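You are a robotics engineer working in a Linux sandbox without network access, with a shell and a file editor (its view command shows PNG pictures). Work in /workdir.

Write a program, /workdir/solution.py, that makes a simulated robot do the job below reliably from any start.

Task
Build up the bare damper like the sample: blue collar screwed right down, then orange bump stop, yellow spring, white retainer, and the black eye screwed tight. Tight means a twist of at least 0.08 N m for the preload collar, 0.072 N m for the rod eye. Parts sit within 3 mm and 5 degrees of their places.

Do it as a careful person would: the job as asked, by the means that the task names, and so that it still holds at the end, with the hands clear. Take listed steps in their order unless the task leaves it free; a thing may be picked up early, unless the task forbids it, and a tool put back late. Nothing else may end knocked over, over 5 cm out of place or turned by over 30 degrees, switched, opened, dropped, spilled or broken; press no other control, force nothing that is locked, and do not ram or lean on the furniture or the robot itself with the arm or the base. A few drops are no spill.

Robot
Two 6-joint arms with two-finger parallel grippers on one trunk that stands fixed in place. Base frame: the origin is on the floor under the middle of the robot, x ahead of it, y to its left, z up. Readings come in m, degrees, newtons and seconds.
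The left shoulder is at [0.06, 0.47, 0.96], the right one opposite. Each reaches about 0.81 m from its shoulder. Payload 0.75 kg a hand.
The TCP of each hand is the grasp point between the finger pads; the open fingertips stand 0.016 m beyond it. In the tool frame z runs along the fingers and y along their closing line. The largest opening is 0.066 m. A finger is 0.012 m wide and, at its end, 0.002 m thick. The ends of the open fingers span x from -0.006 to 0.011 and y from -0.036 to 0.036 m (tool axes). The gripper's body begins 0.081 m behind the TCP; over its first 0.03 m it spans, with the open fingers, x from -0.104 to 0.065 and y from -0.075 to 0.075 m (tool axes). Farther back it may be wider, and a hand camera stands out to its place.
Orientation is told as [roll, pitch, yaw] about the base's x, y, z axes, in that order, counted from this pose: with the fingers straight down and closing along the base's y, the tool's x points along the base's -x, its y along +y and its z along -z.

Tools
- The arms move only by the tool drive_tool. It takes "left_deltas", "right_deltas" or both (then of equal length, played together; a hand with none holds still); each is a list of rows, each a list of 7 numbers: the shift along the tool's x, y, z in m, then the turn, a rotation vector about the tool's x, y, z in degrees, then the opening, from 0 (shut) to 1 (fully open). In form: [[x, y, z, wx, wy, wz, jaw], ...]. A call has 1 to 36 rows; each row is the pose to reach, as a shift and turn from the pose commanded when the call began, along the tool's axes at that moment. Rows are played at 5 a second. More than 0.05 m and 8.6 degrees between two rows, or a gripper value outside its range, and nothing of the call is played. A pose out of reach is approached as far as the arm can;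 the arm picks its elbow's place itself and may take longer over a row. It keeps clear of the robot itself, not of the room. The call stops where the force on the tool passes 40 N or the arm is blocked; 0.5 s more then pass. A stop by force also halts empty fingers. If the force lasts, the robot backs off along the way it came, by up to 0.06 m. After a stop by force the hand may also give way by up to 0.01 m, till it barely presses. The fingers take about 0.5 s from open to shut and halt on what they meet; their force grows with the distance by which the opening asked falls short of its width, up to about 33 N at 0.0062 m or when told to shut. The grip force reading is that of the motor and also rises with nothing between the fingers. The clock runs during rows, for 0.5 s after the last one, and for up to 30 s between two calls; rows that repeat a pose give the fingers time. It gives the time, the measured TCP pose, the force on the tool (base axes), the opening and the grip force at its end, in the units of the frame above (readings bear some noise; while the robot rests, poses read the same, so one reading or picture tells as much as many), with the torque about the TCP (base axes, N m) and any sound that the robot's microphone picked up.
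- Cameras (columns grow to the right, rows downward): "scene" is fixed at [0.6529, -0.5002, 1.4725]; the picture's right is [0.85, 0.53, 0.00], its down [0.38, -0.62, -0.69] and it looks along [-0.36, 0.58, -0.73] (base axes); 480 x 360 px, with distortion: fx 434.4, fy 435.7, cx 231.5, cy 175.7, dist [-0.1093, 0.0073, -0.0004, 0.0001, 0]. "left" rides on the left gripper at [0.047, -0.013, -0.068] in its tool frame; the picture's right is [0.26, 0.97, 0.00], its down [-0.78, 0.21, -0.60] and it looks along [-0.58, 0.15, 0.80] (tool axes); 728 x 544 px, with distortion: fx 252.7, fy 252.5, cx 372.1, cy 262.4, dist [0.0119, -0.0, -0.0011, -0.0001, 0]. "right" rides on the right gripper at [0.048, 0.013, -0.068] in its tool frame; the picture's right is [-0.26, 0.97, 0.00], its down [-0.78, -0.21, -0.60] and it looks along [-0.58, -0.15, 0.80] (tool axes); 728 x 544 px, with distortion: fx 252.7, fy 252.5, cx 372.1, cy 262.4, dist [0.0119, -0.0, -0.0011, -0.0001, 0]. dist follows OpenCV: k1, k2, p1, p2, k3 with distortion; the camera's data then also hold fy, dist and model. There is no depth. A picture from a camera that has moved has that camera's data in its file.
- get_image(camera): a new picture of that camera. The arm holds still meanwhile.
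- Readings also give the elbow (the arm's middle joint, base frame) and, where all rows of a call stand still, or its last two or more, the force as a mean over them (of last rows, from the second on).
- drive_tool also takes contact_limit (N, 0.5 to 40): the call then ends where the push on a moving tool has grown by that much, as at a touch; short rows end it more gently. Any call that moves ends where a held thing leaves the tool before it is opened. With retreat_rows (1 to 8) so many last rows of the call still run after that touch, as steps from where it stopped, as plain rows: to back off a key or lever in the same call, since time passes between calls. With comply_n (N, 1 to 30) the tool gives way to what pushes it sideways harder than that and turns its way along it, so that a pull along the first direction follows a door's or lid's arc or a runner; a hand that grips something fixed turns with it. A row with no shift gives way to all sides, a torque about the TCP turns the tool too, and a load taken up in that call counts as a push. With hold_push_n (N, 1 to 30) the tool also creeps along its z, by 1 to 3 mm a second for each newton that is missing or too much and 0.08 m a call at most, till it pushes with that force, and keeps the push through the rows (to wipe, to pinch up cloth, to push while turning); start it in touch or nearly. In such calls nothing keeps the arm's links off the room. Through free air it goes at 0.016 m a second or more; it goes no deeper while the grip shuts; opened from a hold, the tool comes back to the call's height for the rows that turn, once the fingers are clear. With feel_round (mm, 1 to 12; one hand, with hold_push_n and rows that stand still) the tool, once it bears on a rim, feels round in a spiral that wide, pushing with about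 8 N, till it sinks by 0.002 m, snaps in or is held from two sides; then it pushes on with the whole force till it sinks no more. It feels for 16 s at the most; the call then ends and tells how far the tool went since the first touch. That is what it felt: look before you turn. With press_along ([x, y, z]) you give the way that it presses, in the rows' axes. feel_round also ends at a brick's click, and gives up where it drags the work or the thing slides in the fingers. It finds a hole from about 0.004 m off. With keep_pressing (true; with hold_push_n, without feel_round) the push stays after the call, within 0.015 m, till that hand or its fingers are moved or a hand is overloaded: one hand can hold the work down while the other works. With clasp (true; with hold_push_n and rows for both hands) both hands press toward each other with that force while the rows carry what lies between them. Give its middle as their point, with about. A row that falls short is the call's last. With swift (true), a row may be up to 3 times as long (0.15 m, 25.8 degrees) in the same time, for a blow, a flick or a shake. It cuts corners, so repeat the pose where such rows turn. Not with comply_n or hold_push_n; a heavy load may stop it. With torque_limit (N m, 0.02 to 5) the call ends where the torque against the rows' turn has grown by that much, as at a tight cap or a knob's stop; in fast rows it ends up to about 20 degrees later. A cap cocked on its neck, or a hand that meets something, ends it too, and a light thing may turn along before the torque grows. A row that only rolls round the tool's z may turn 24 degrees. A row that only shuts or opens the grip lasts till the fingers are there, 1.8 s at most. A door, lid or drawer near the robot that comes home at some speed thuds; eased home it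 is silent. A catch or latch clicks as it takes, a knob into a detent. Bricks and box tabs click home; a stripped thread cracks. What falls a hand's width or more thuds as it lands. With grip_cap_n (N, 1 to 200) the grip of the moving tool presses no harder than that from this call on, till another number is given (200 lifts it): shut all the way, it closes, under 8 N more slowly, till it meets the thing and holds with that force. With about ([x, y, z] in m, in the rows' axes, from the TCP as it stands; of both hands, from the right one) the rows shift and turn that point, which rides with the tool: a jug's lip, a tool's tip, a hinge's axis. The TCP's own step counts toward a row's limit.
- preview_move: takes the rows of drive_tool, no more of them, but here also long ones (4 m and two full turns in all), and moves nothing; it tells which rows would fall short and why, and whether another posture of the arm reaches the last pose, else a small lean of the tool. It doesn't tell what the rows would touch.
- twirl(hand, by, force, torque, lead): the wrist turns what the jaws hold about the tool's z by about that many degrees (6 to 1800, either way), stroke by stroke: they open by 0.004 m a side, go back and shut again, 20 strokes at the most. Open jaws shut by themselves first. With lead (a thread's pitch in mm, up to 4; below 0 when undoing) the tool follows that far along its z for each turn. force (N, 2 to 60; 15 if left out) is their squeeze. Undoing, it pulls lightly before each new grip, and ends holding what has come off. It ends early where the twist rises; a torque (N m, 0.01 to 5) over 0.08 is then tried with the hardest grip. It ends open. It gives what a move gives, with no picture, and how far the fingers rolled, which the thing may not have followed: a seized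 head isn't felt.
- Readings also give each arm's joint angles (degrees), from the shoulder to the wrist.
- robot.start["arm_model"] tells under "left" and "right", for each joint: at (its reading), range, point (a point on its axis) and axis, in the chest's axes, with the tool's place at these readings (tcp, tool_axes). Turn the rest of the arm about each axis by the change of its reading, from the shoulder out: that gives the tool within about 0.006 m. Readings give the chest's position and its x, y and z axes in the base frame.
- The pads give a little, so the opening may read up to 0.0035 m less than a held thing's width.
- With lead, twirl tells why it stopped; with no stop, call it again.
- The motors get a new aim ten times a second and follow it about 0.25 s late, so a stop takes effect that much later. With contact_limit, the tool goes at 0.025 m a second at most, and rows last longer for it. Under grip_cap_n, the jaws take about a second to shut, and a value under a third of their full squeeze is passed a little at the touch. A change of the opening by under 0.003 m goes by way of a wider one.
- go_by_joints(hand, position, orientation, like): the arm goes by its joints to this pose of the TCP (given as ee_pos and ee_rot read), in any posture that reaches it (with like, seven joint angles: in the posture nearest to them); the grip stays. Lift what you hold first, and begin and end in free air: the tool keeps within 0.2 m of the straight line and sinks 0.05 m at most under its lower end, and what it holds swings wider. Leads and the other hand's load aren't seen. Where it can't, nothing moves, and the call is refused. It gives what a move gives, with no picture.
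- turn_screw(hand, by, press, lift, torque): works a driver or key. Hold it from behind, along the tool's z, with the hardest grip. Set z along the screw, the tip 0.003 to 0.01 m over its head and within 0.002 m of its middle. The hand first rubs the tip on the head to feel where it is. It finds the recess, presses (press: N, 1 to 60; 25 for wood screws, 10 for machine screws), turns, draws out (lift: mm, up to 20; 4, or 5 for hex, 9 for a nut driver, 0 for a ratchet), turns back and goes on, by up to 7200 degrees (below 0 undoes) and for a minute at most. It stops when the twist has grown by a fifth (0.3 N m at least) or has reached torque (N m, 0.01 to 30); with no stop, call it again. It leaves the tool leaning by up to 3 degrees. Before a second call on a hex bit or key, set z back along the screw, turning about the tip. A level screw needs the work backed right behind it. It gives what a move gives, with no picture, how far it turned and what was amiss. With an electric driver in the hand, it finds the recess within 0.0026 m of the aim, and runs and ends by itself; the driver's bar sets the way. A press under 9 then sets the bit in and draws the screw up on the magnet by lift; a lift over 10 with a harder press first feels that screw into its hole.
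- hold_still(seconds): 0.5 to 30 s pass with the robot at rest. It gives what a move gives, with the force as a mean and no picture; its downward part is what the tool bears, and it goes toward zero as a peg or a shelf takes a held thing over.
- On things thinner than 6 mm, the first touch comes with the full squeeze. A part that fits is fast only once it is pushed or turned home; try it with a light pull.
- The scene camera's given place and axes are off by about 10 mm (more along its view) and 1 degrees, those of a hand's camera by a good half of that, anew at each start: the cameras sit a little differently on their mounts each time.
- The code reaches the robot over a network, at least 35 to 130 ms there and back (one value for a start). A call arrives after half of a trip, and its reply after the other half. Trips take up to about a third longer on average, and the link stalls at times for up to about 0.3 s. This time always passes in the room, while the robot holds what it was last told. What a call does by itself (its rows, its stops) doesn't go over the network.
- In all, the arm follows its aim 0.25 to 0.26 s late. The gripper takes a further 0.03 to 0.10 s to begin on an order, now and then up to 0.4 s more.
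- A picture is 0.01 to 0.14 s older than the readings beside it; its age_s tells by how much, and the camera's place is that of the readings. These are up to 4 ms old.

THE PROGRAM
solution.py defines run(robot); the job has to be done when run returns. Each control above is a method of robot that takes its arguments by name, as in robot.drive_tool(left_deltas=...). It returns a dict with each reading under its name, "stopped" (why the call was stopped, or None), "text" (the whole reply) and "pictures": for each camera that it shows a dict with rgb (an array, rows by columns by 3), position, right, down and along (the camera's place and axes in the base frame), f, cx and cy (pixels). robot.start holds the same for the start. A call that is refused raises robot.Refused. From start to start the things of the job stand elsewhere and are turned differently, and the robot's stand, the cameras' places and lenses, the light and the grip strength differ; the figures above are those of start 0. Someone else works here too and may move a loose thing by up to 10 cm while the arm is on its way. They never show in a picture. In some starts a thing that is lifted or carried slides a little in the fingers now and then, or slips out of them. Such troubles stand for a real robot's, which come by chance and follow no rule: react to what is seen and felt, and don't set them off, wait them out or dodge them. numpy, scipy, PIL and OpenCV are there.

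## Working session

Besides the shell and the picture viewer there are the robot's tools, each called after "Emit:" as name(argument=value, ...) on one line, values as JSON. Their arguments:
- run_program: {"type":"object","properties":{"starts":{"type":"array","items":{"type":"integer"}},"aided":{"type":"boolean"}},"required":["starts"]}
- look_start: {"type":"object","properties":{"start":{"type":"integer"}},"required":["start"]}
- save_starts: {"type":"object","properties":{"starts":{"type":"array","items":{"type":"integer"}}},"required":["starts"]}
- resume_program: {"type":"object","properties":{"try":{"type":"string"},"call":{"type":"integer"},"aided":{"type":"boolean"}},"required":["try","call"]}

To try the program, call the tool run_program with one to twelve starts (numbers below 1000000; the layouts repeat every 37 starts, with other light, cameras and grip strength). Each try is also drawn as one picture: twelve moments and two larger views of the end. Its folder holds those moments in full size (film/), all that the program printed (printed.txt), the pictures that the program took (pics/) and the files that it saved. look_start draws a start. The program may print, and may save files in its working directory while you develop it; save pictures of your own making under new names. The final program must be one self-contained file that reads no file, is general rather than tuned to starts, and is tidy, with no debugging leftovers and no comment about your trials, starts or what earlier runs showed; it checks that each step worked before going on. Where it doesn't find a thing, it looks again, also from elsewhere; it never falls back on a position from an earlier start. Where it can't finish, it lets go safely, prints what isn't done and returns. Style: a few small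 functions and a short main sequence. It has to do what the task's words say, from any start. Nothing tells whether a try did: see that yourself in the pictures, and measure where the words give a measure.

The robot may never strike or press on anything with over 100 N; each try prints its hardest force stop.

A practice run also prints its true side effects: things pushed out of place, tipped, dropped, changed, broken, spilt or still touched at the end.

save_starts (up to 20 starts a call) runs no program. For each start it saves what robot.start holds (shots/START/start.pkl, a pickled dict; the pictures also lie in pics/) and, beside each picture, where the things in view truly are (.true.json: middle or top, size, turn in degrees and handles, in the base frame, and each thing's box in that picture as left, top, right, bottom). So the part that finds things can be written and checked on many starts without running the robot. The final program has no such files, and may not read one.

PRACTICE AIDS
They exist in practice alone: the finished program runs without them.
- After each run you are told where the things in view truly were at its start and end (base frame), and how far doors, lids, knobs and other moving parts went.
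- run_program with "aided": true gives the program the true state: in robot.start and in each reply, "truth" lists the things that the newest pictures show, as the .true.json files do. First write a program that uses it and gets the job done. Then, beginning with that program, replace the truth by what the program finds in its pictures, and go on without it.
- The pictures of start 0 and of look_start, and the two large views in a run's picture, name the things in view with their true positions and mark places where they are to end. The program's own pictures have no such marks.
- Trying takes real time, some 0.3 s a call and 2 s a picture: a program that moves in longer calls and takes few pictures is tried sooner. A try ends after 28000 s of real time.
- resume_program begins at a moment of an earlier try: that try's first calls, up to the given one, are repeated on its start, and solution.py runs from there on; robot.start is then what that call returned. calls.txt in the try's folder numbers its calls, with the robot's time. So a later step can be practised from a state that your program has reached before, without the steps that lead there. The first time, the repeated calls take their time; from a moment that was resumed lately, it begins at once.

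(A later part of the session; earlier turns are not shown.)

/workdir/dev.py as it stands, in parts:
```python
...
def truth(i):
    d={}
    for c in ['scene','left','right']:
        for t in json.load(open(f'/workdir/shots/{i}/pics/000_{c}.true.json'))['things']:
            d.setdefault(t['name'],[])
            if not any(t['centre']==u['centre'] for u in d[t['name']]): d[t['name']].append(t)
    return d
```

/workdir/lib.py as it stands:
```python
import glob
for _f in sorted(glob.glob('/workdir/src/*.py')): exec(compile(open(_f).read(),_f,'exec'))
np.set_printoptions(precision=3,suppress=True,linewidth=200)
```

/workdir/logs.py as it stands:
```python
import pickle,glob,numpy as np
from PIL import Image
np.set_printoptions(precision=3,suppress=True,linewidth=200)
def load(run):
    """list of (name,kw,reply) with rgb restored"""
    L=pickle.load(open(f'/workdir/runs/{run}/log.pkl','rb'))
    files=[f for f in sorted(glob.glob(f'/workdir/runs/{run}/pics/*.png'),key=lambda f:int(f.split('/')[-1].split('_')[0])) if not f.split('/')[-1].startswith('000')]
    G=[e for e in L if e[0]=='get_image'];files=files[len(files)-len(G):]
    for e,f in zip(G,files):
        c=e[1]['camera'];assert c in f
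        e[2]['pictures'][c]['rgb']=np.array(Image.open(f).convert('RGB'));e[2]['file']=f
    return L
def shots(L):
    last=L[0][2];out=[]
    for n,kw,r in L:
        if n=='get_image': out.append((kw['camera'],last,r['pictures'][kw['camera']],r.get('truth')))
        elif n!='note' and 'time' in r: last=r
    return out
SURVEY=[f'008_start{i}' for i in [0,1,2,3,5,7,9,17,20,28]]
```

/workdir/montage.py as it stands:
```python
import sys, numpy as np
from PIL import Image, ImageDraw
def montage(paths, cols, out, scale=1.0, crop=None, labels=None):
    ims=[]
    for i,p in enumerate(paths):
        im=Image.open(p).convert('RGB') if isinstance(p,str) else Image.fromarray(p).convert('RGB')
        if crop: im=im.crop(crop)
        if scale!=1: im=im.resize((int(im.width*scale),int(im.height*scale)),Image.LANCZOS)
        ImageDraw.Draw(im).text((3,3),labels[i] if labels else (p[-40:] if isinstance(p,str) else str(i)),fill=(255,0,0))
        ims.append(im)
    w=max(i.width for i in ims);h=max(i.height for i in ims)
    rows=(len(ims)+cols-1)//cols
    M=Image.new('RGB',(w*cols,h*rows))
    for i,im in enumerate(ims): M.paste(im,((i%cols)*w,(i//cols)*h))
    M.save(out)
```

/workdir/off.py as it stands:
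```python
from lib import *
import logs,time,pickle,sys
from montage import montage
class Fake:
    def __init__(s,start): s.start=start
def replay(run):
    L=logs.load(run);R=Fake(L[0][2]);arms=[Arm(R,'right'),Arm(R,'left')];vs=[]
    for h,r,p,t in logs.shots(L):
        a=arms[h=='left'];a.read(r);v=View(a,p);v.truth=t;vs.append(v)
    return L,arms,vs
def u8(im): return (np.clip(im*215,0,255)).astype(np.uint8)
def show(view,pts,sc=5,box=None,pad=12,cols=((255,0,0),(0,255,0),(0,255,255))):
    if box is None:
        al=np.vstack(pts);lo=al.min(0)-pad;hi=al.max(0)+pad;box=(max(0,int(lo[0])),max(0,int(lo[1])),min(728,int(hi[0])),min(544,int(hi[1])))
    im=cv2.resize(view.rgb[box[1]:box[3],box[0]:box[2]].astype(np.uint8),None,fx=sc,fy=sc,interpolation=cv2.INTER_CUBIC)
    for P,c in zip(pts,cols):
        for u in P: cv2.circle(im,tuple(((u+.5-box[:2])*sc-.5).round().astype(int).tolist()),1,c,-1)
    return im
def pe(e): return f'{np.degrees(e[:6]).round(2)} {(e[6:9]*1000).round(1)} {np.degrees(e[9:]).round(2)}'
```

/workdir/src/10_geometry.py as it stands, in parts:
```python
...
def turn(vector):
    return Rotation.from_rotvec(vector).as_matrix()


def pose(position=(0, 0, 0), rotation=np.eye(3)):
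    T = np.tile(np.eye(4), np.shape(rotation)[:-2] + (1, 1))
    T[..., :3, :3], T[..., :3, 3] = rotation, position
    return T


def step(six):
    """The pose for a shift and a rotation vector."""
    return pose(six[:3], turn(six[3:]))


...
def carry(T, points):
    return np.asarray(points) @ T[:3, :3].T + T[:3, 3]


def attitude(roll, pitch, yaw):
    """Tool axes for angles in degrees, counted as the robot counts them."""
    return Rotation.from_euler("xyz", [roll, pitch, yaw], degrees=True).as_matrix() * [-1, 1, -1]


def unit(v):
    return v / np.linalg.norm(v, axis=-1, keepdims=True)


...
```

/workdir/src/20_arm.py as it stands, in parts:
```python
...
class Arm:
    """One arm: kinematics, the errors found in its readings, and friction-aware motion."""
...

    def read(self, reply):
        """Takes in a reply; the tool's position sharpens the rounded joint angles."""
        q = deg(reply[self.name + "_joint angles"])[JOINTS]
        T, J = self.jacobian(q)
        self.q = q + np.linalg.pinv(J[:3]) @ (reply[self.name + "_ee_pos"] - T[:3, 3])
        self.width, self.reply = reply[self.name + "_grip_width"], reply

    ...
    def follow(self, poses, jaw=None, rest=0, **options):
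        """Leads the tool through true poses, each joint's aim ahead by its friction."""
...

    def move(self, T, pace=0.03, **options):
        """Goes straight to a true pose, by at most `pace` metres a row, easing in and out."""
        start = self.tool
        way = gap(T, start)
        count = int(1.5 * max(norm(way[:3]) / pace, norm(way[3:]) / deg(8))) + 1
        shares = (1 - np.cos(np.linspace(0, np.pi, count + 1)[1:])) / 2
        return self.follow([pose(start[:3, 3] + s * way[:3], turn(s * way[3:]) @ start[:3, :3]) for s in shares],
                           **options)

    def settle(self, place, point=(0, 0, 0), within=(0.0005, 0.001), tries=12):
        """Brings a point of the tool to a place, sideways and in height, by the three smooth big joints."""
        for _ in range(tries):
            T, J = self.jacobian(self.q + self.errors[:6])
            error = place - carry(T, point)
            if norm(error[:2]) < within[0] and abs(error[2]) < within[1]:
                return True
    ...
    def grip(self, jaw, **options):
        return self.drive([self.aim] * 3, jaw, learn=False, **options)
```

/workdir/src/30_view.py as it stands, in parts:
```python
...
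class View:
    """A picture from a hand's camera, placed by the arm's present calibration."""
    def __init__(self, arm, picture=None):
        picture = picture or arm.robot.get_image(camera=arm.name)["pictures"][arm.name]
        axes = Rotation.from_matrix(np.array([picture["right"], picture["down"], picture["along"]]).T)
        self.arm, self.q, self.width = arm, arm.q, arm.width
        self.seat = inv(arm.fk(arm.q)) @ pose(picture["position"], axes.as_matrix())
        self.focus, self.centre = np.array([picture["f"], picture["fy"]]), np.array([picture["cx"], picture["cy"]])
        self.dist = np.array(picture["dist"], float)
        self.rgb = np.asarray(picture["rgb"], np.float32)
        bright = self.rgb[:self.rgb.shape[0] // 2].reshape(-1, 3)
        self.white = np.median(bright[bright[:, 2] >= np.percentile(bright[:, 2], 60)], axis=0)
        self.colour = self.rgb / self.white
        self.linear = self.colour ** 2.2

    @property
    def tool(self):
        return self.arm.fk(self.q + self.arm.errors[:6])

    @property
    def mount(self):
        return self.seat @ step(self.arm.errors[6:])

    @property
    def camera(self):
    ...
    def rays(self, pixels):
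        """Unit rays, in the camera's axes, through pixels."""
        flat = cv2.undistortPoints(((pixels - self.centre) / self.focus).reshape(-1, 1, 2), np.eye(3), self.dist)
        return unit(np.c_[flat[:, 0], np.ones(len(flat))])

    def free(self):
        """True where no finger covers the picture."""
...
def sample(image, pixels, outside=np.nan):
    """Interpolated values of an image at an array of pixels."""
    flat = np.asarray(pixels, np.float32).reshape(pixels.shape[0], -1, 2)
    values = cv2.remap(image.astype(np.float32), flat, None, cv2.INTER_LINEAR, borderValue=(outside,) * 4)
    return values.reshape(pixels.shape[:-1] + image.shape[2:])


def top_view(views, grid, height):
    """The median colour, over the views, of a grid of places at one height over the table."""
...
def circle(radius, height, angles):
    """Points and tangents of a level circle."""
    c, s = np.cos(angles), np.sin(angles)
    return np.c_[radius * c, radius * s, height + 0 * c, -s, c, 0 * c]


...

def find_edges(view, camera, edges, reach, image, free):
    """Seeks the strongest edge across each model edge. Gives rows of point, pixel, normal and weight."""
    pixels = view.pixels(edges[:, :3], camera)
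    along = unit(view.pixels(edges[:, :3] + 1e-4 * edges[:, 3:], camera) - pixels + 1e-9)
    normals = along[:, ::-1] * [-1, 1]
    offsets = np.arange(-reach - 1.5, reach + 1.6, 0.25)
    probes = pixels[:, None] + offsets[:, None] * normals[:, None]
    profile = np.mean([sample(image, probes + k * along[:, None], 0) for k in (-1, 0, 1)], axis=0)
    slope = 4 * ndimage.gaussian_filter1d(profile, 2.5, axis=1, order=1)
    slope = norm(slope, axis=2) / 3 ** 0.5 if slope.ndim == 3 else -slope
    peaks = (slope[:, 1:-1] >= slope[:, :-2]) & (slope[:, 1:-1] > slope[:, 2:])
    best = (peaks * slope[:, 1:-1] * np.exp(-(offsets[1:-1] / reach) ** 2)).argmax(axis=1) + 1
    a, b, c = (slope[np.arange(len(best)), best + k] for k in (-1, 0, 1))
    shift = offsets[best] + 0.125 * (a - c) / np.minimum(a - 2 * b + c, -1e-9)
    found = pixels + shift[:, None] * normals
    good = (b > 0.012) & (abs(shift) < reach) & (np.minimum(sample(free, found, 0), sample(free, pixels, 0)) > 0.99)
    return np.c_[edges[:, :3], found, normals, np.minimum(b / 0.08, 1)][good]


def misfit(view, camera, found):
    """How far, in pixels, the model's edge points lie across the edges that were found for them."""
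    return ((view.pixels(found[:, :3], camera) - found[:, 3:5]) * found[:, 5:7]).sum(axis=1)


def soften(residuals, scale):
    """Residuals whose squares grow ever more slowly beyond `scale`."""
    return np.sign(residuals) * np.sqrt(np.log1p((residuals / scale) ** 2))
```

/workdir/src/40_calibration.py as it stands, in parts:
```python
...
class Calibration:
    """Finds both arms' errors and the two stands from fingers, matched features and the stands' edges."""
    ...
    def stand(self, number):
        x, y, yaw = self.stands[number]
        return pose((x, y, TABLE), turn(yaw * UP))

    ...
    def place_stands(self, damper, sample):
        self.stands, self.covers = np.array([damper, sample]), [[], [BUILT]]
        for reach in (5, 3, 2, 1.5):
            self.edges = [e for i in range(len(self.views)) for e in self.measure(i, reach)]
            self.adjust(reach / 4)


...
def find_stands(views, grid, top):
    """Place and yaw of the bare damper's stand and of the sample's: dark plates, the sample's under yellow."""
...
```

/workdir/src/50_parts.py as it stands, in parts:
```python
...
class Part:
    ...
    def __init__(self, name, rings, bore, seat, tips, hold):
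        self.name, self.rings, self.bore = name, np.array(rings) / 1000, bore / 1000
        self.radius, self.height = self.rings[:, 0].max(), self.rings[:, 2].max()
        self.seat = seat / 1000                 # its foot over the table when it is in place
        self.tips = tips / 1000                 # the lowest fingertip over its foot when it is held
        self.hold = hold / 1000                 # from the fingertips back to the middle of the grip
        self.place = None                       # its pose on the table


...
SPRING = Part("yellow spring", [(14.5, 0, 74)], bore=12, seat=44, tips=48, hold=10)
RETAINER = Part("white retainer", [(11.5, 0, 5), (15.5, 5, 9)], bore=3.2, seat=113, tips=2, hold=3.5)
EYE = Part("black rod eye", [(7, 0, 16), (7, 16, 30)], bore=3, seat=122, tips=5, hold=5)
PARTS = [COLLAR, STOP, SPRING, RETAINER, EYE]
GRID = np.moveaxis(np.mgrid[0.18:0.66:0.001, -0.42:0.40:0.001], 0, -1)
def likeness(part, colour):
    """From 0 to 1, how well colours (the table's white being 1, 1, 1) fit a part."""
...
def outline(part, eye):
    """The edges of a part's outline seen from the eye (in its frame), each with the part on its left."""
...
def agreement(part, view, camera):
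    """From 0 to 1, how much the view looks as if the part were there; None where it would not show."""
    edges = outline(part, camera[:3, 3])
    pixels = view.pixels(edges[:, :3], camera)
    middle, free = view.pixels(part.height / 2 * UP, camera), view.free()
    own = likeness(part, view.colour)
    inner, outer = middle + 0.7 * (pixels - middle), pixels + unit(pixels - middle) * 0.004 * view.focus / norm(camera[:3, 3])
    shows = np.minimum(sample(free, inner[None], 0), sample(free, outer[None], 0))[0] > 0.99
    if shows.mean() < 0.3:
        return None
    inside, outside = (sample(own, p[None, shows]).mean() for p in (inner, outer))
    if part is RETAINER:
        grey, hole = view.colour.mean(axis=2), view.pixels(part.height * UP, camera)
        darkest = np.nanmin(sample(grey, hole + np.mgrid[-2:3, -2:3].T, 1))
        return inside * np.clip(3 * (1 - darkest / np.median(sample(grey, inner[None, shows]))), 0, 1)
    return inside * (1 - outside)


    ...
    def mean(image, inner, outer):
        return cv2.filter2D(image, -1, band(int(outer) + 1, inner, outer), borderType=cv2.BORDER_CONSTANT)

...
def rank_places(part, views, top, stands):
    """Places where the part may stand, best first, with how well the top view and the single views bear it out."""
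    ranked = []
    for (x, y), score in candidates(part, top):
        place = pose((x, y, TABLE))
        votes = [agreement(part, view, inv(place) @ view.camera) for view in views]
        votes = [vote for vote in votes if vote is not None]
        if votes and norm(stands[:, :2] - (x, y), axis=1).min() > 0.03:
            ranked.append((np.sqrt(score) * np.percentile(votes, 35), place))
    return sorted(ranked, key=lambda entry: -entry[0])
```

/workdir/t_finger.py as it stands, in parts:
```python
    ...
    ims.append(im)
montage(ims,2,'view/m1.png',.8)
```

```bash
cd /workdir; python - <<'EOF'
p='src/30_view.py';s=open(p).read()
a=s.index("        self.rgb = np.asarray");b=s.index("    @property\n    def tool")
s=s[:a]+'''        self.rgb = np.array(picture["rgb"], np.uint8)
        upper = self.rgb[:self.rgb.shape[0] // 2:2, ::2].reshape(-1, 3)
        self.white = np.median(upper[upper[:, 2] >= np.percentile(upper[:, 2], 60)], axis=0).astype(np.float32)

    @property
    def colour(self):
        return self.rgb / self.white

    @property
    def linear(self):
        """Proportional to the light, so that blur does not shift edges."""
        return cv2.LUT(self.rgb, (np.arange(256, dtype=np.float32)[:, None, None] / self.white) ** 2.2)

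'''+s[b:]
s=s.replace("image.astype(np.float32), flat","np.asarray(image, np.float32), flat")
open(p,'w').write(s)
p='src/50_parts.py';s=open(p).read()
s=s.replace("        self.place = None                       # its pose on the table\n","")
s=s.replace("(np.sqrt(score) * np.percentile(votes, 35), place)","(max(score, 0) ** 0.5 * np.percentile(votes, 35), place)")
s+='''

def part_edges(part, eye):
    edges = outline(part, eye)
    if part is EYE:
        return edges[edges[:, 2] < part.rings[0, 2] - 0.001]
    if part is SPRING:
        return edges
    return np.r_[edges, circle(part.bore, part.height, np.arange(20) * np.pi / 10) * [1, 1, 1, -1, -1, -1]]


def best_shift(part, view, camera, within):
    """The sideways shift (in the part's frame, across the line of sight) that lays its outline on its colour."""
    edges = part_edges(part, camera[:3, 3])
    pixels, normals = edge_pixels(view, camera, edges)
    own = view.colour.mean(axis=2) if part is RETAINER else likeness(part, view.colour)
    own = cv2.GaussianBlur(np.where(view.free(), own, np.nan), (3, 3), 0)
    scale = norm(camera[:3, 3]) / view.focus[0]
    size = min(int(within / scale), 45)
    shifts = np.mgrid[-size:size + 1, -size:size + 1].reshape(2, -1).T
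    contrast = np.nan_to_num(sample(own, pixels + 2 * normals + shifts[:, None]) - sample(own, pixels - 2 * normals + shifts[:, None]))
    if part is RETAINER:
        contrast = np.clip(contrast, -0.03, np.where(norm(edges[:, :2], axis=1) < 0.005, 0.5, 0.05))
    middle = view.pixels(part.height / 2 * UP, camera)
    before, after = view.rays(np.array([middle, middle + shifts[contrast.sum(axis=1).argmax()]])) @ camera[:3, :3].T
    return before, after


def fit_part(part, sights, guess, spread, within):
    """The part's pose that fits its edges best.

    `sights` pairs views with their cameras' poses, in the same frame as `guess`. `spread` tells how far the
    guess may be off along and about that frame's axes; `within` how far it is sought for in the last view.
    """
    def placed(x):
        return pose(guess[:3, 3] + x[:3], turn(x[3:]) @ guess[:3, :3])

    def residuals(x, found, scale):
        terms = [soften(misfit(view, inv(placed(x)) @ camera, f), scale) * f[:, 7] for (view, camera), f in zip(sights, found)]
        return np.concatenate(terms + [x / spread])

    view, camera = sights[-1]
    own = inv(guess) @ camera
    before, after = (guess[:3, :3] @ ray for ray in best_shift(part, view, own, within))
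    distance, across = norm(own[:3, 3] - part.height / 2 * UP), np.eye(3) - np.outer(after, after)
    weights = np.diag(1e-4 / np.array(spread[:3]))
    x = np.r_[np.linalg.lstsq(np.r_[across, weights], np.r_[-distance * across @ before, 0, 0, 0])[0], 0, 0, 0]
    images = [(likeness(part, view.colour) if part is SPRING else view.linear, view.free()) for view, _ in sights]
    for reach in (4, 3, 2, 1.5):
        cameras = [inv(placed(x)) @ camera for _, camera in sights]
        found = [find_edges(view, camera, part_edges(part, camera[:3, 3]), reach, *image)
                 for (view, _), camera, image in zip(sights, cameras, images)]
        x = least_squares(residuals, x, x_scale=spread, args=(found, reach / 4), max_nfev=8).x
    return placed(x)
'''
open(p,'w').write(s)
p='src/30_view.py';s=open(p).read()
s=s.replace('''def find_edges(''','''def edge_pixels(view, camera, edges):
    """The pixels of edge points and the normals there, which point to the edge's left."""
    pixels = view.pixels(edges[:, :3], camera)
    along = unit(view.pixels(edges[:, :3] + 1e-4 * edges[:, 3:], camera) - pixels + 1e-9)
    return pixels, along[:, ::-1] * [1, -1]


def find_edges(''')
s=s.replace('''    pixels = view.pixels(edges[:, :3], camera)
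    along = unit(view.pixels(edges[:, :3] + 1e-4 * edges[:, 3:], camera) - pixels + 1e-9)
    normals = along[:, ::-1] * [-1, 1]
''','''    pixels, normals = edge_pixels(view, camera, edges)
    along = normals[:, ::-1] * [-1, 1]
''').replace("if slope.ndim == 3 else -slope","if slope.ndim == 3 else slope")
open(p,'w').write(s)
EOF
cat > t_tmp.py <<'EOF'
from off import *
O=pickle.load(open('cal.pkl','rb'))
run=logs.SURVEY[2];L,arms,vs=replay(run)
for a,e in zip(arms,O[run][0]): a.errors=e
top=top_view(vs,GRID,.009);ims=[]
for p in PARTS:
    T=rank_places(p,vs,top,O[run][1])[0][1]
    ok=[v for v in vs if agreement(p,v,inv(T)@v.camera) is not None];ok.sort(key=lambda v:norm(v.camera[:3,3]-T[:3,3]))
    for v in ok[:4]:
        F=fit_part(p,[(v,v.camera)],step([.004,-.003,0,0,0,0])@T,[.01,.01,.0005,1e-4,1e-4,1e-4],.01)
        print(p.name,(F-T)[:3,3]*1000,end=' ')
        c=inv(F)@v.camera;px,n=edge_pixels(v,c,part_edges(p,c[:3,3]))
        if v in ok[:2]: ims.append(show(v,[px,px+2*n],4 if p is not SPRING else 3))
    print()
montage(ims,5,'view/m1.png')
EOF
python t_tmp.py
```

```text
blue collar [1.287 0.757 0.574] blue collar [0.977 0.129 0.51 ] blue collar [1.766 1.292 0.537] blue collar [1.363 0.344 0.513] 
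orange bump stop [0.501 0.901 0.017] orange bump stop [ 0.707  0.823 -0.038] orange bump stop [0.199 0.043 0.027] orange bump stop [-0.236  2.004  0.142] 
yellow spring [-0.653  0.787  0.63 ] yellow spring [-1.797 -0.09   0.561] yellow spring [-0.907  0.04   0.711] yellow spring [-3.514 -2.025 -0.015] 
white retainer [ 2.097 -0.226  0.052] white retainer [ 1.735 -0.143  0.351] white retainer [ 1.609  0.074 -0.019] white retainer [ 2.127 -0.394 -0.239] 
black rod eye [-1.29  -0.112 -0.067] black rod eye [-1.372 -0.027  0.017] black rod eye [-1.978  4.028  0.01 ] black rod eye [-1.854  0.093  0.023] 
```

View /workdir/view/m1.png

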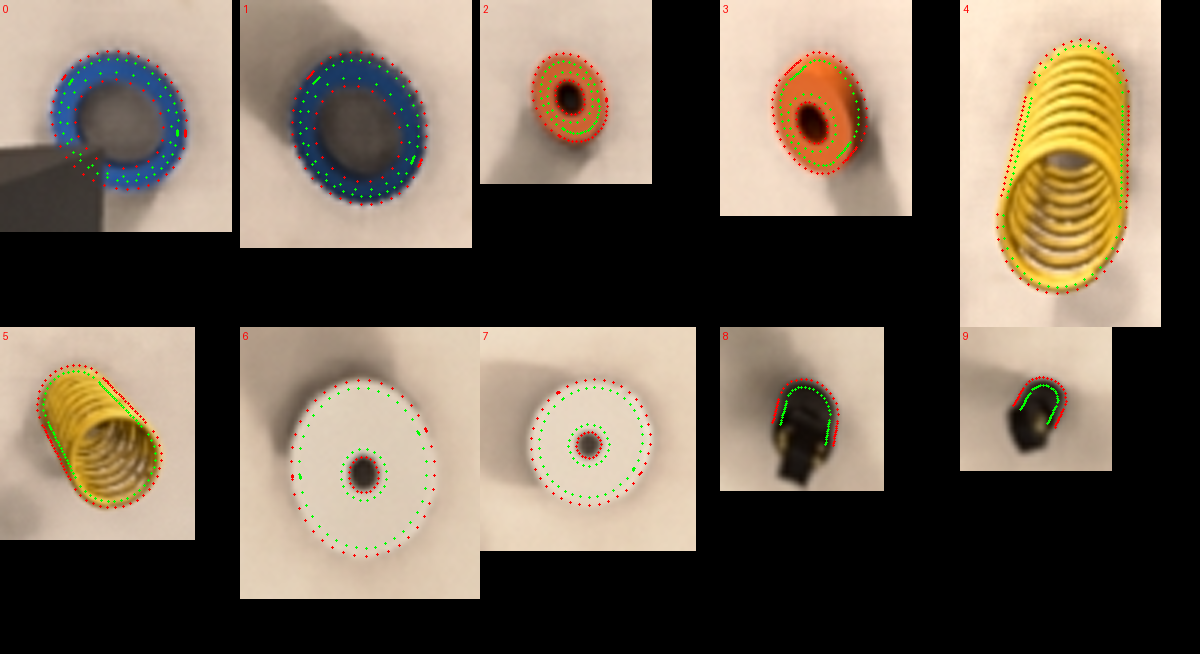

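```bash
cd /workdir; python - <<'EOF'
p='src/20_arm.py';s=open(p).read()
s=s.replace('''    def read(self, reply):''','''    def wrist(self, T):
        """The wrist's offset from the shoulder at a tool pose."""
        return T[:3, 3] - T[:3, 2] * norm(self.home[:3, 3] - self.points[4]) - self.points[1]

    def heading(self, place):
        return np.arctan2(*(place - self.points[1])[1::-1])

    def overreach(self, T):
        """By how much a tool pose lies too far out, for a bent elbow and a shoulder short of its stop."""
        upper, fore = self.points[2] - self.points[1], norm(self.points[4] - self.points[2])
        lowest = np.arccos(upper[2] / norm(upper)) + self.limits[1, 1] + self.errors[1] - self.zero[1] - deg(2.5)
        out, up = norm(upper) * np.array([np.sin(lowest), np.cos(lowest)])
        wrist = self.wrist(T)
        beyond = norm(wrist[:2]) - out - np.sqrt(max(0, fore ** 2 - min(0, wrist[2] - up) ** 2))
        return max(beyond, norm(wrist) - 0.985 * (norm(upper) + fore))

    def drawn_in(self, T):
        """The pose, drawn toward the shoulder as far as needed to reach it."""
        for _ in range(3):
            T = pose(-max(0, self.overreach(T)) * unit(self.wrist(T) * [1, 1, 0])) @ T
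        return T

    def read(self, reply):''')
s=s.replace('''    def move(self, T, pace=0.03, **options):
        """Goes straight to a true pose, by at most `pace` metres a row, easing in and out."""
        start = self.tool
        way = gap(T, start)
        count = int(1.5 * max(norm(way[:3]) / pace, norm(way[3:]) / deg(8))) + 1
        shares = (1 - np.cos(np.linspace(0, np.pi, count + 1)[1:])) / 2
        return self.follow([pose(start[:3, 3] + s * way[:3], turn(s * way[3:]) @ start[:3, :3]) for s in shares],
                           **options)
''','''    def move(self, T, pace=0.03, **options):
        """Goes straight to a true pose, by at most `pace` metres a row, easing in and out."""
        start = self.tool
        spin = self.twist(T) - self.twist(start)
        way = gap(pose(T[:3, 3], turn(-spin * UP) @ T[:3, :3]), start)
        count = int(1.5 * max(norm(way[:3]) / pace, np.hypot(spin, norm(way[3:])) / deg(8))) + 1
        poses = [pose(start[:3, 3] + s * way[:3], turn(s * spin * UP) @ turn(s * way[3:]) @ start[:3, :3])
                 for s in (1 - np.cos(np.linspace(0, np.pi, count + 1)[1:])) / 2]
        return self.follow([self.drawn_in(T) for T in poses[:-1]] + poses[-1:], **options)

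    def twist(self, T):
        """The tool's yaw, counted so that the wrist need not pass its stop between two such values."""
        heading = self.heading(T[:3, 3])
        return heading + (np.arctan2(-T[0, 1], T[1, 1]) - heading + np.pi) % (2 * np.pi) - np.pi
''')
open(p,'w').write(s)
EOF
cat > src/60_plan.py <<'EOF'


# ---------------------------------------------------------------- choosing grasps

LEANS = (25, 15, 35, 45, 5)                     # degrees by which the fingers point away from the camera's side
PAD = 0.003                                     # the middle of the pads along the tool's x


def grasp(part, lean):
    """The tool's pose in the frame of the part that it holds."""
    axes = attitude(0, -lean, 0)
    height = part.tips + part.hold * np.cos(deg(lean)) + 0.005 * np.sin(deg(lean))
    return pose(height * UP - axes @ [PAD, 0, 0.016 - part.hold], axes)


def spot(place, yaw, rise=0):
    """An upright frame at a place, or some way over it."""
    return pose(np.asarray(place) + rise * UP, turn(yaw * UP))


def lattice(xs, ys, zs):
    return np.array(list(itertools.product(xs, ys, zs))) / 1000


HAND = np.vstack([lattice((-20, 8, 35), range(-75, 76, 15), (-78, -100)), lattice((45, 58, 70), (-30, -10, 10, 30), (-62, -90)),
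                  lattice((-104, -80, -55), (-22, 0, 22), (-100, -135)),
                  lattice((-35, 0, 35), (-40, 0, 40), range(-120, -241, -30))])


def hand_points(opening):
    """Points on the hand, in the tool's frame."""
    finger = np.vstack([lattice(np.linspace(-3 - 25 * s, 9 + 22 * s, 3), (0, 2 + 22 * s), [16 - 70 * s])
                        for s in np.linspace(0, 1, 8)]) + [0, opening / 2, 0]
    return np.vstack([finger, finger * [1, -1, 1], HAND])


def clearance(arm, T, points, posts):
    """The least distance from the hand and forearm to upright posts (rows of x, y, radius, top)."""
    forearm = arm.points[1] + np.outer(np.linspace(0.7, 1, 7), arm.wrist(T)) - 0.035 * UP
    points = np.r_[carry(T, points), forearm]
    posts = posts[norm(posts[:, :2] - T[:2, 3], axis=1) < 0.3]
    aside = norm(points[:, None, :2] - posts[:, :2], axis=2) - posts[:, 2]
    return np.maximum(aside, points[:, 2:] - TABLE - posts[:, 3]).min(initial=1)


def crowding(room):
    return np.inf if room < 0.002 else 3 * max(0, 1 - room / 0.014)


def best_pick(arm, part, place, lean, posts):
    """The cost and yaw of the best way to stand the hand round a part on the table."""
    best, hold, points = (np.inf, 0), grasp(part, lean), hand_points(2 * part.radius + 0.018)
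    for swing in sorted(range(-120, 121, 15), key=abs):
        yaw, cost = arm.heading(place) + deg(swing), abs(swing) / 90
        poses = [spot(place, yaw, rise) @ hold for rise in (0, 0.03, 0.07, 0.11, 0.15)]
        if cost < best[0] and max(arm.overreach(T) for T in poses[:2]) < 0:
            cost += crowding(min(clearance(arm, arm.drawn_in(T), points, posts) for T in poses))
            best = min(best, (cost, yaw))
    return best


def mount_yaws(arm, part, foot, lean, posts):
    """The widest run of yaws at which the hand can lead a part from over the rod down to its seat."""
    hold, points, runs = grasp(part, lean), hand_points(2 * part.radius + 0.02), [[]]
    for yaw in arm.heading(foot) + deg(np.arange(-75, 76, 5)):
        low, high = (spot(foot, yaw, rise) @ hold for rise in (part.seat, ROD[2] + 0.015))
        if max(arm.overreach(low), arm.overreach(high)) < 0 and clearance(arm, low, points, posts) > 0.012:
            runs[-1].append(yaw)
        else:
            runs.append([])
    return max(runs, key=len)


def mount_cost(part, yaws):
    if len(yaws) < (13 if part in (COLLAR, EYE) else 3):
        return np.inf
    return max(0, 2.5 - yaws[-1] + yaws[0]) * (1.5 if part in (COLLAR, EYE) else 0.5)
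EOF
cat > src/70_job.py <<'EOF'


# ---------------------------------------------------------------- the job

SURVEY = [((0.30, 0.20, 1.02), (0, -15, -20)), ((0.28, 0.10, 1.00), (0, -20, 5)), ((0.36, 0.06, 0.97), (0, -10, 45)),
          ((0.34, 0.00, 0.98), (0, -5, -55)), ((0.42, 0.10, 0.97), (15, 10, -45)), ((0.45, 0.12, 0.98), (0, -15, -100)),
          ((0.50, 0.20, 0.98), (0, -20, -140)), ((0.32, 0.22, 0.96), (0, -35, -55))]      # for the left arm
CLEAR = 0.175                                   # height over the table at which things may pass anywhere
ON_TABLE, IN_HAND = [0.01, 0.01, 0.0007, 1e-4, 1e-4, 1e-4], [0.003, 0.001, 0.003, 0.01, 0.03, 0.01]


def mirrored(arm, position, angles):
    return pose(np.multiply(position, [1, arm.side, 1]), attitude(*np.multiply(angles, [arm.side, 1, arm.side])))


class Bench:
    """What is known of the arms and of the things on the table."""

    def __init__(self, robot):
        self.arms = [Arm(robot, "right"), Arm(robot, "left")]
        self.places, self.mounted = {}, []

    def park(self, arm):
        home = mirrored(arm, (0.25, 0.38, 1.05), (0, 0, 0))
        if norm(gap(home, arm.tool)[:3]) > 0.05:
            arm.move(home, pace=0.045)

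    def use(self, arm):
        self.park(self.arms[arm is self.arms[0]])

    def tour(self, arm, stations):
        self.use(arm)
        for position, angles in stations:
            arm.move(mirrored(arm, position, angles), pace=0.045, jaw=OPENING, rest=4)
            yield View(arm)

    def survey(self):
        views = [view for arm in self.arms for view in self.tour(arm, SURVEY)]
        self.calibration = Calibration(self.arms, views)
        self.calibration.place_stands(*find_stands(views, GRID, top_view(views, GRID, 0.006)))
        self.take_stock(views)

    def take_stock(self, views):
        top, stands = top_view(views, GRID, 0.009), self.calibration.stands
        for part in PARTS:
            if part not in self.mounted:
                ranked = rank_places(part, views, top, stands)
                self.places[part] = ranked[0][1][:3, 3] if ranked and ranked[0][0] > 0.45 else None
        self.bare = cv2.erode(likeness(RETAINER, top), np.ones((3, 3))) > 0.5
        cells = GRID[::8, ::8][(cv2.blur(top[..., 0], (5, 5)) < 0.5)[::8, ::8] & (top[::8, ::8, 0] > 0)]
        for x, y, radius, _ in self.posts(clutter=False):
            cells = cells[norm(cells - (x, y), axis=1) > radius + 0.008]
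        self.clutter = np.c_[cells, np.tile([0.006, 0.055], (len(cells), 1))]

    @property
    def foot(self):
        """The middle of the damper's stand, on the table."""
        return self.calibration.stand(0)[:3, 3]

    def posts(self, without=None, damper=True, clutter=True):
        """What stands on the table, as rows of x, y, radius and top."""
        rows = [(*place[:2], part.radius + 0.001, part.height) for part, place in self.places.items()
                if part is not without and place is not None]
        for k in range(not damper, 2):
            shapes = [(0.044, 0.008), (BLOCK[0], BLOCK[2]), (CAP[0], BODY[2]), (ROD[0], ROD[2])]
            shapes += [(radius, top) for radius, _, top in self.calibration.covers[k]]
            rows += [(*self.calibration.stands[k, :2], *shape) for shape in shapes]
        return np.vstack([rows] + [self.clutter] * clutter)

    def plan(self, part):
        """The cheapest way to bring a part to the damper: cost, arm, lean, yaw at the table, yaws at the damper."""
        ways = []
        for arm, lean in itertools.product(self.arms, LEANS):
            yaws = mount_yaws(arm, part, self.foot, lean, self.posts(part, damper=False))
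            cost = mount_cost(part, yaws) + abs(lean - LEANS[0]) / 12
            if cost < min([way[0] for way in ways], default=np.inf):
                extra, yaw = best_pick(arm, part, self.places[part], lean, self.posts(part))
                ways.append((cost + extra, arm, lean, yaw, yaws))
        return min(ways, key=lambda way: way[0])

    def travel(self, arm, T, below=0.02, **options):
        """Goes to a pose over all things; `below` is how far the load hangs under the TCP."""
        height = TABLE + CLEAR + below
        for end in (arm.tool, T):
            arm.move(arm.drawn_in(pose(max(0, height - end[2, 3]) * UP) @ end), **options)
        arm.move(T, rest=3, **options)

    def pick(self, part, arm, lean, yaw):
        """Takes a part from the table; gives its pose in the tool's frame."""
        hold, place, views = grasp(part, lean), pose(self.places[part]), []
        self.use(arm)
        self.travel(arm, arm.drawn_in(spot(place[:3, 3], yaw, 0.075 if part is not SPRING else 0.05) @ hold), jaw=OPENING)
        for rise in (0.025, 0.004):
            views.append(View(arm))
            place = fit_part(part, [(view, view.camera) for view in views], place, ON_TABLE, 0.012)
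            print(part.name, 'place', place[:3, 3].round(4), agreement(part, views[-1], inv(place) @ views[-1].camera))
            target = spot(place[:3, 3], yaw, rise) @ hold
            arm.grip(2 * part.radius + 0.018)
            arm.move(target, pace=0.01, rest=1)
            arm.settle(target[:3, 3], within=(0.001, 0.002))
        view = View(arm)
        place = fit_part(part, [(v, v.camera) for v in views + [view]], place, ON_TABLE, 0.005)
        print(part.name, 'place', place[:3, 3].round(4))
        ok = arm.settle((spot(place[:3, 3], yaw) @ hold)[:3, 3], within=(0.0006, 0.0007))
        print('settled', ok, gap(spot(place[:3, 3], yaw) @ hold, arm.tool) * 1000)
        arm.grip(0, grip_cap_n=200)
        held = inv(arm.tool) @ place
        print('width', arm.width, arm.reply[arm.name + '_gripper_force'])
        View(arm)
        arm.move(pose(0.03 * UP) @ arm.tool, pace=0.01, rest=3)
        return held
EOF
cat > t_plan.py <<'EOF'
from off import *
import dev
s=pickle.load(open('shots/0/start.pkl','rb'));R=Fake(s)
NAMES=dict(zip(PARTS,['preload collar','bump stop','coil spring','spring retainer','rod eye']))
def bench(i):
    T=dev.truth(i);B=Bench(R);C=Calibration.__new__(Calibration);B.calibration=C
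    import json
    rotd=i in (0,13,22,29,17);a=np.pi/4*rotd;Rz=turn(a*UP)[:2,:2]
    for n,off in [('tester knob',(-.2355,-.145)),('tester switch',(-.205,-.15)),('servo tester',(-.2465,-.145))]:
        if n in T: d=np.array(T[n][0]['centre'][:2])+Rz@off;break
    else: return None
    C.stands=np.array([[*d,a],[*(d+Rz@(.025,-.175)),a]]);C.covers=[[],[BUILT]]
    if any(NAMES[p] not in T for p in PARTS): return None
    B.places={p:np.r_[T[NAMES[p]][0]['centre'][:2],TABLE] for p in PARTS}
    B.clutter=np.array([[*(d+Rz@o),r,.055] for o,r in [((.14,-.095),.05),((.145,-.2),.05),((.14,.09),.02),((.14,.125),.02),((.133,.178),.016),((.133,.226),.016)]])
    return B
if __name__=='__main__':
  for i in range(37):
    B=bench(i)
    if B is None: print(i,'?');continue
    o=[];t0=time.time()
    for p in PARTS:
        c,arm,lean,yaw,yaws=B.plan(p)
        o.append('%4.1f %s%2d %4d [%3d]'%(c,arm.name[0],lean,np.degrees(yaw-arm.heading(B.places[p])).round(),np.degrees(yaws[-1]-yaws[0]).round()))
        B.calibration.covers[0].append((p.radius,p.seat,p.seat+p.height));del B.places[p]
    print(str(i).ljust(2),B.foot[:2].round(2),' | '.join(o),round(time.time()-t0,1))
EOF
python t_plan.py
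```

```text
0  [ 0.48 -0.  ]  0.9 r25    0 [110] |  0.3 r25    0 [110] |  0.6 l25    0 [ 70] |  0.3 r25    0 [110] |  1.1 r25    0 [100] 0.3
1  [ 0.43 -0.04]  0.7 r25  -60 [150] |  0.0 r25    0 [150] |  0.6 l25    0 [ 70] |  0.0 r25    0 [150] |  0.2 r25  -15 [150] 0.4
2  [0.48 0.01]  2.0 r25  -30 [ 80] |  0.4 l25    0 [100] |  0.6 l25    0 [ 80] |  0.9 r25  -30 [ 80] |  3.7 r45  -30 [120] 0.4
3  [ 0.44 -0.09]  1.5 r25  -60 [150] |  0.0 r25    0 [150] |  0.8 r35    0 [150] |  0.0 r25    0 [150] |  0.0 r25    0 [150] 0.4
4  [ 0.44 -0.09]  0.2 r25  -15 [150] |  0.0 r25    0 [150] |  0.0 r25    0 [150] |  0.0 r25    0 [150] |  0.0 r25    0 [150] 0.3
5  [ 0.43 -0.09]  0.0 r25    0 [150] |  0.0 r25    0 [150] |  1.6 l35    0 [ 50] |  0.1 r25    0 [150] |  0.0 r25    0 [150] 0.3
6  [ 0.48 -0.14]  3.5 r 5  -15 [150] |  0.0 r25    0 [150] |  0.0 r25    0 [150] |  0.2 r25  -15 [150] |  0.0 r25    0 [150] 0.4
7 ?
8  [0.44 0.01]  0.3 l25   30 [150] |  0.0 l25    0 [150] |  0.1 l25    0 [130] |  0.1 r25    0 [130] |  0.0 l25    0 [150] 0.4
9 ?
10 [ 0.44 -0.14]  0.2 r25    0 [135] |  0.0 r25    0 [150] |  0.2 r25  -15 [150] |  0.0 r25    0 [150] |  0.0 r25    0 [150] 0.3
11 [0.48 0.01]  1.1 l25    0 [100] |  0.4 l25    0 [100] |  0.6 l25    0 [ 80] |  0.6 r25    0 [ 80] |  1.1 l25    0 [100] 0.3
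12 ?
13 [ 0.48 -0.  ]  0.9 r25    0 [110] |  0.3 r25    0 [110] |  0.6 l25    0 [ 70] |  0.6 r25  -30 [110] |  1.1 r25    0 [100] 0.3
14 [ 0.43 -0.04]  0.0 r25    0 [150] |  0.0 r25    0 [150] |  0.6 l25    0 [ 70] |  0.0 r25    0 [150] |  0.0 r25    0 [150] 0.3
15 ?
16 ?
17 [0.48 0.07]  2.1 l25    0 [150] |  0.0 l25    0 [150] |  0.0 l25    0 [150] |  2.8 r35    0 [ 60] |  0.0 l25    0 [150] 0.4
18 ?
19 [ 0.43 -0.04]  0.0 r25    0 [150] |  0.5 l25    0 [ 90] |  0.6 l25    0 [ 70] |  0.0 r25    0 [150] |  0.0 r25    0 [150] 0.3
20 [ 0.44 -0.14]  0.0 r25    0 [150] |  0.0 r25    0 [150] |  0.0 r25    0 [150] |  0.0 r25    0 [150] |  0.0 r25    0 [150] 0.2
21 [ 0.48 -0.09]  0.8 r25  -60 [150] |  0.1 r25    0 [150] |  1.2 r25  -15 [150] |  0.0 r25    0 [150] |  0.5 r25  -45 [150] 0.3
22 [ 0.48 -0.  ]  2.8 l25   60 [100] |  0.3 r25    0 [110] |  0.6 l25    0 [ 70] |  0.8 r25   45 [110] |  1.1 r25    0 [100] 0.4
23 ?
24 ?
25 ?
26 ?
27 ?
28 [0.44 0.06]  0.0 l25    0 [150] |  0.0 l25    0 [150] |  0.0 l25    0 [150] |  0.5 l25   45 [150] |  0.0 l25    0 [150] 0.4
29 [ 0.48 -0.  ]  1.4 r35    0 [120] |  0.3 r25    0 [110] |  0.6 l25    0 [ 70] |  1.3 r25    0 [110] |  1.1 r25    0 [100] 0.4
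30 [0.44 0.01]  2.1 l15  -30 [130] |  0.1 l25    0 [150] |  0.1 l25    0 [130] |  0.3 r25  -15 [130] |  0.3 r25    0 [130] 0.5
31 ?
32 ?
33 [ 0.44 -0.14]  0.2 r25  -15 [150] |  0.3 r25  -30 [150] |  1.7 r45    0 [150] |  0.3 r25  -30 [150] |  0.0 r25    0 [150] 0.3
34 [ 0.44 -0.14]  0.2 r25  -15 [150] |  0.6 r25  -45 [150] |  0.0 r25    0 [150] |  0.3 r25  -30 [150] |  0.0 r25    0 [150] 0.3
35 ?
36 [ 0.44 -0.14]  1.4 r25  -15 [150] |  0.0 r25    0 [150] |  0.0 r25    0 [150] |  1.9 r25  -45 [150] |  0.0 r25    0 [150] 0.5
```

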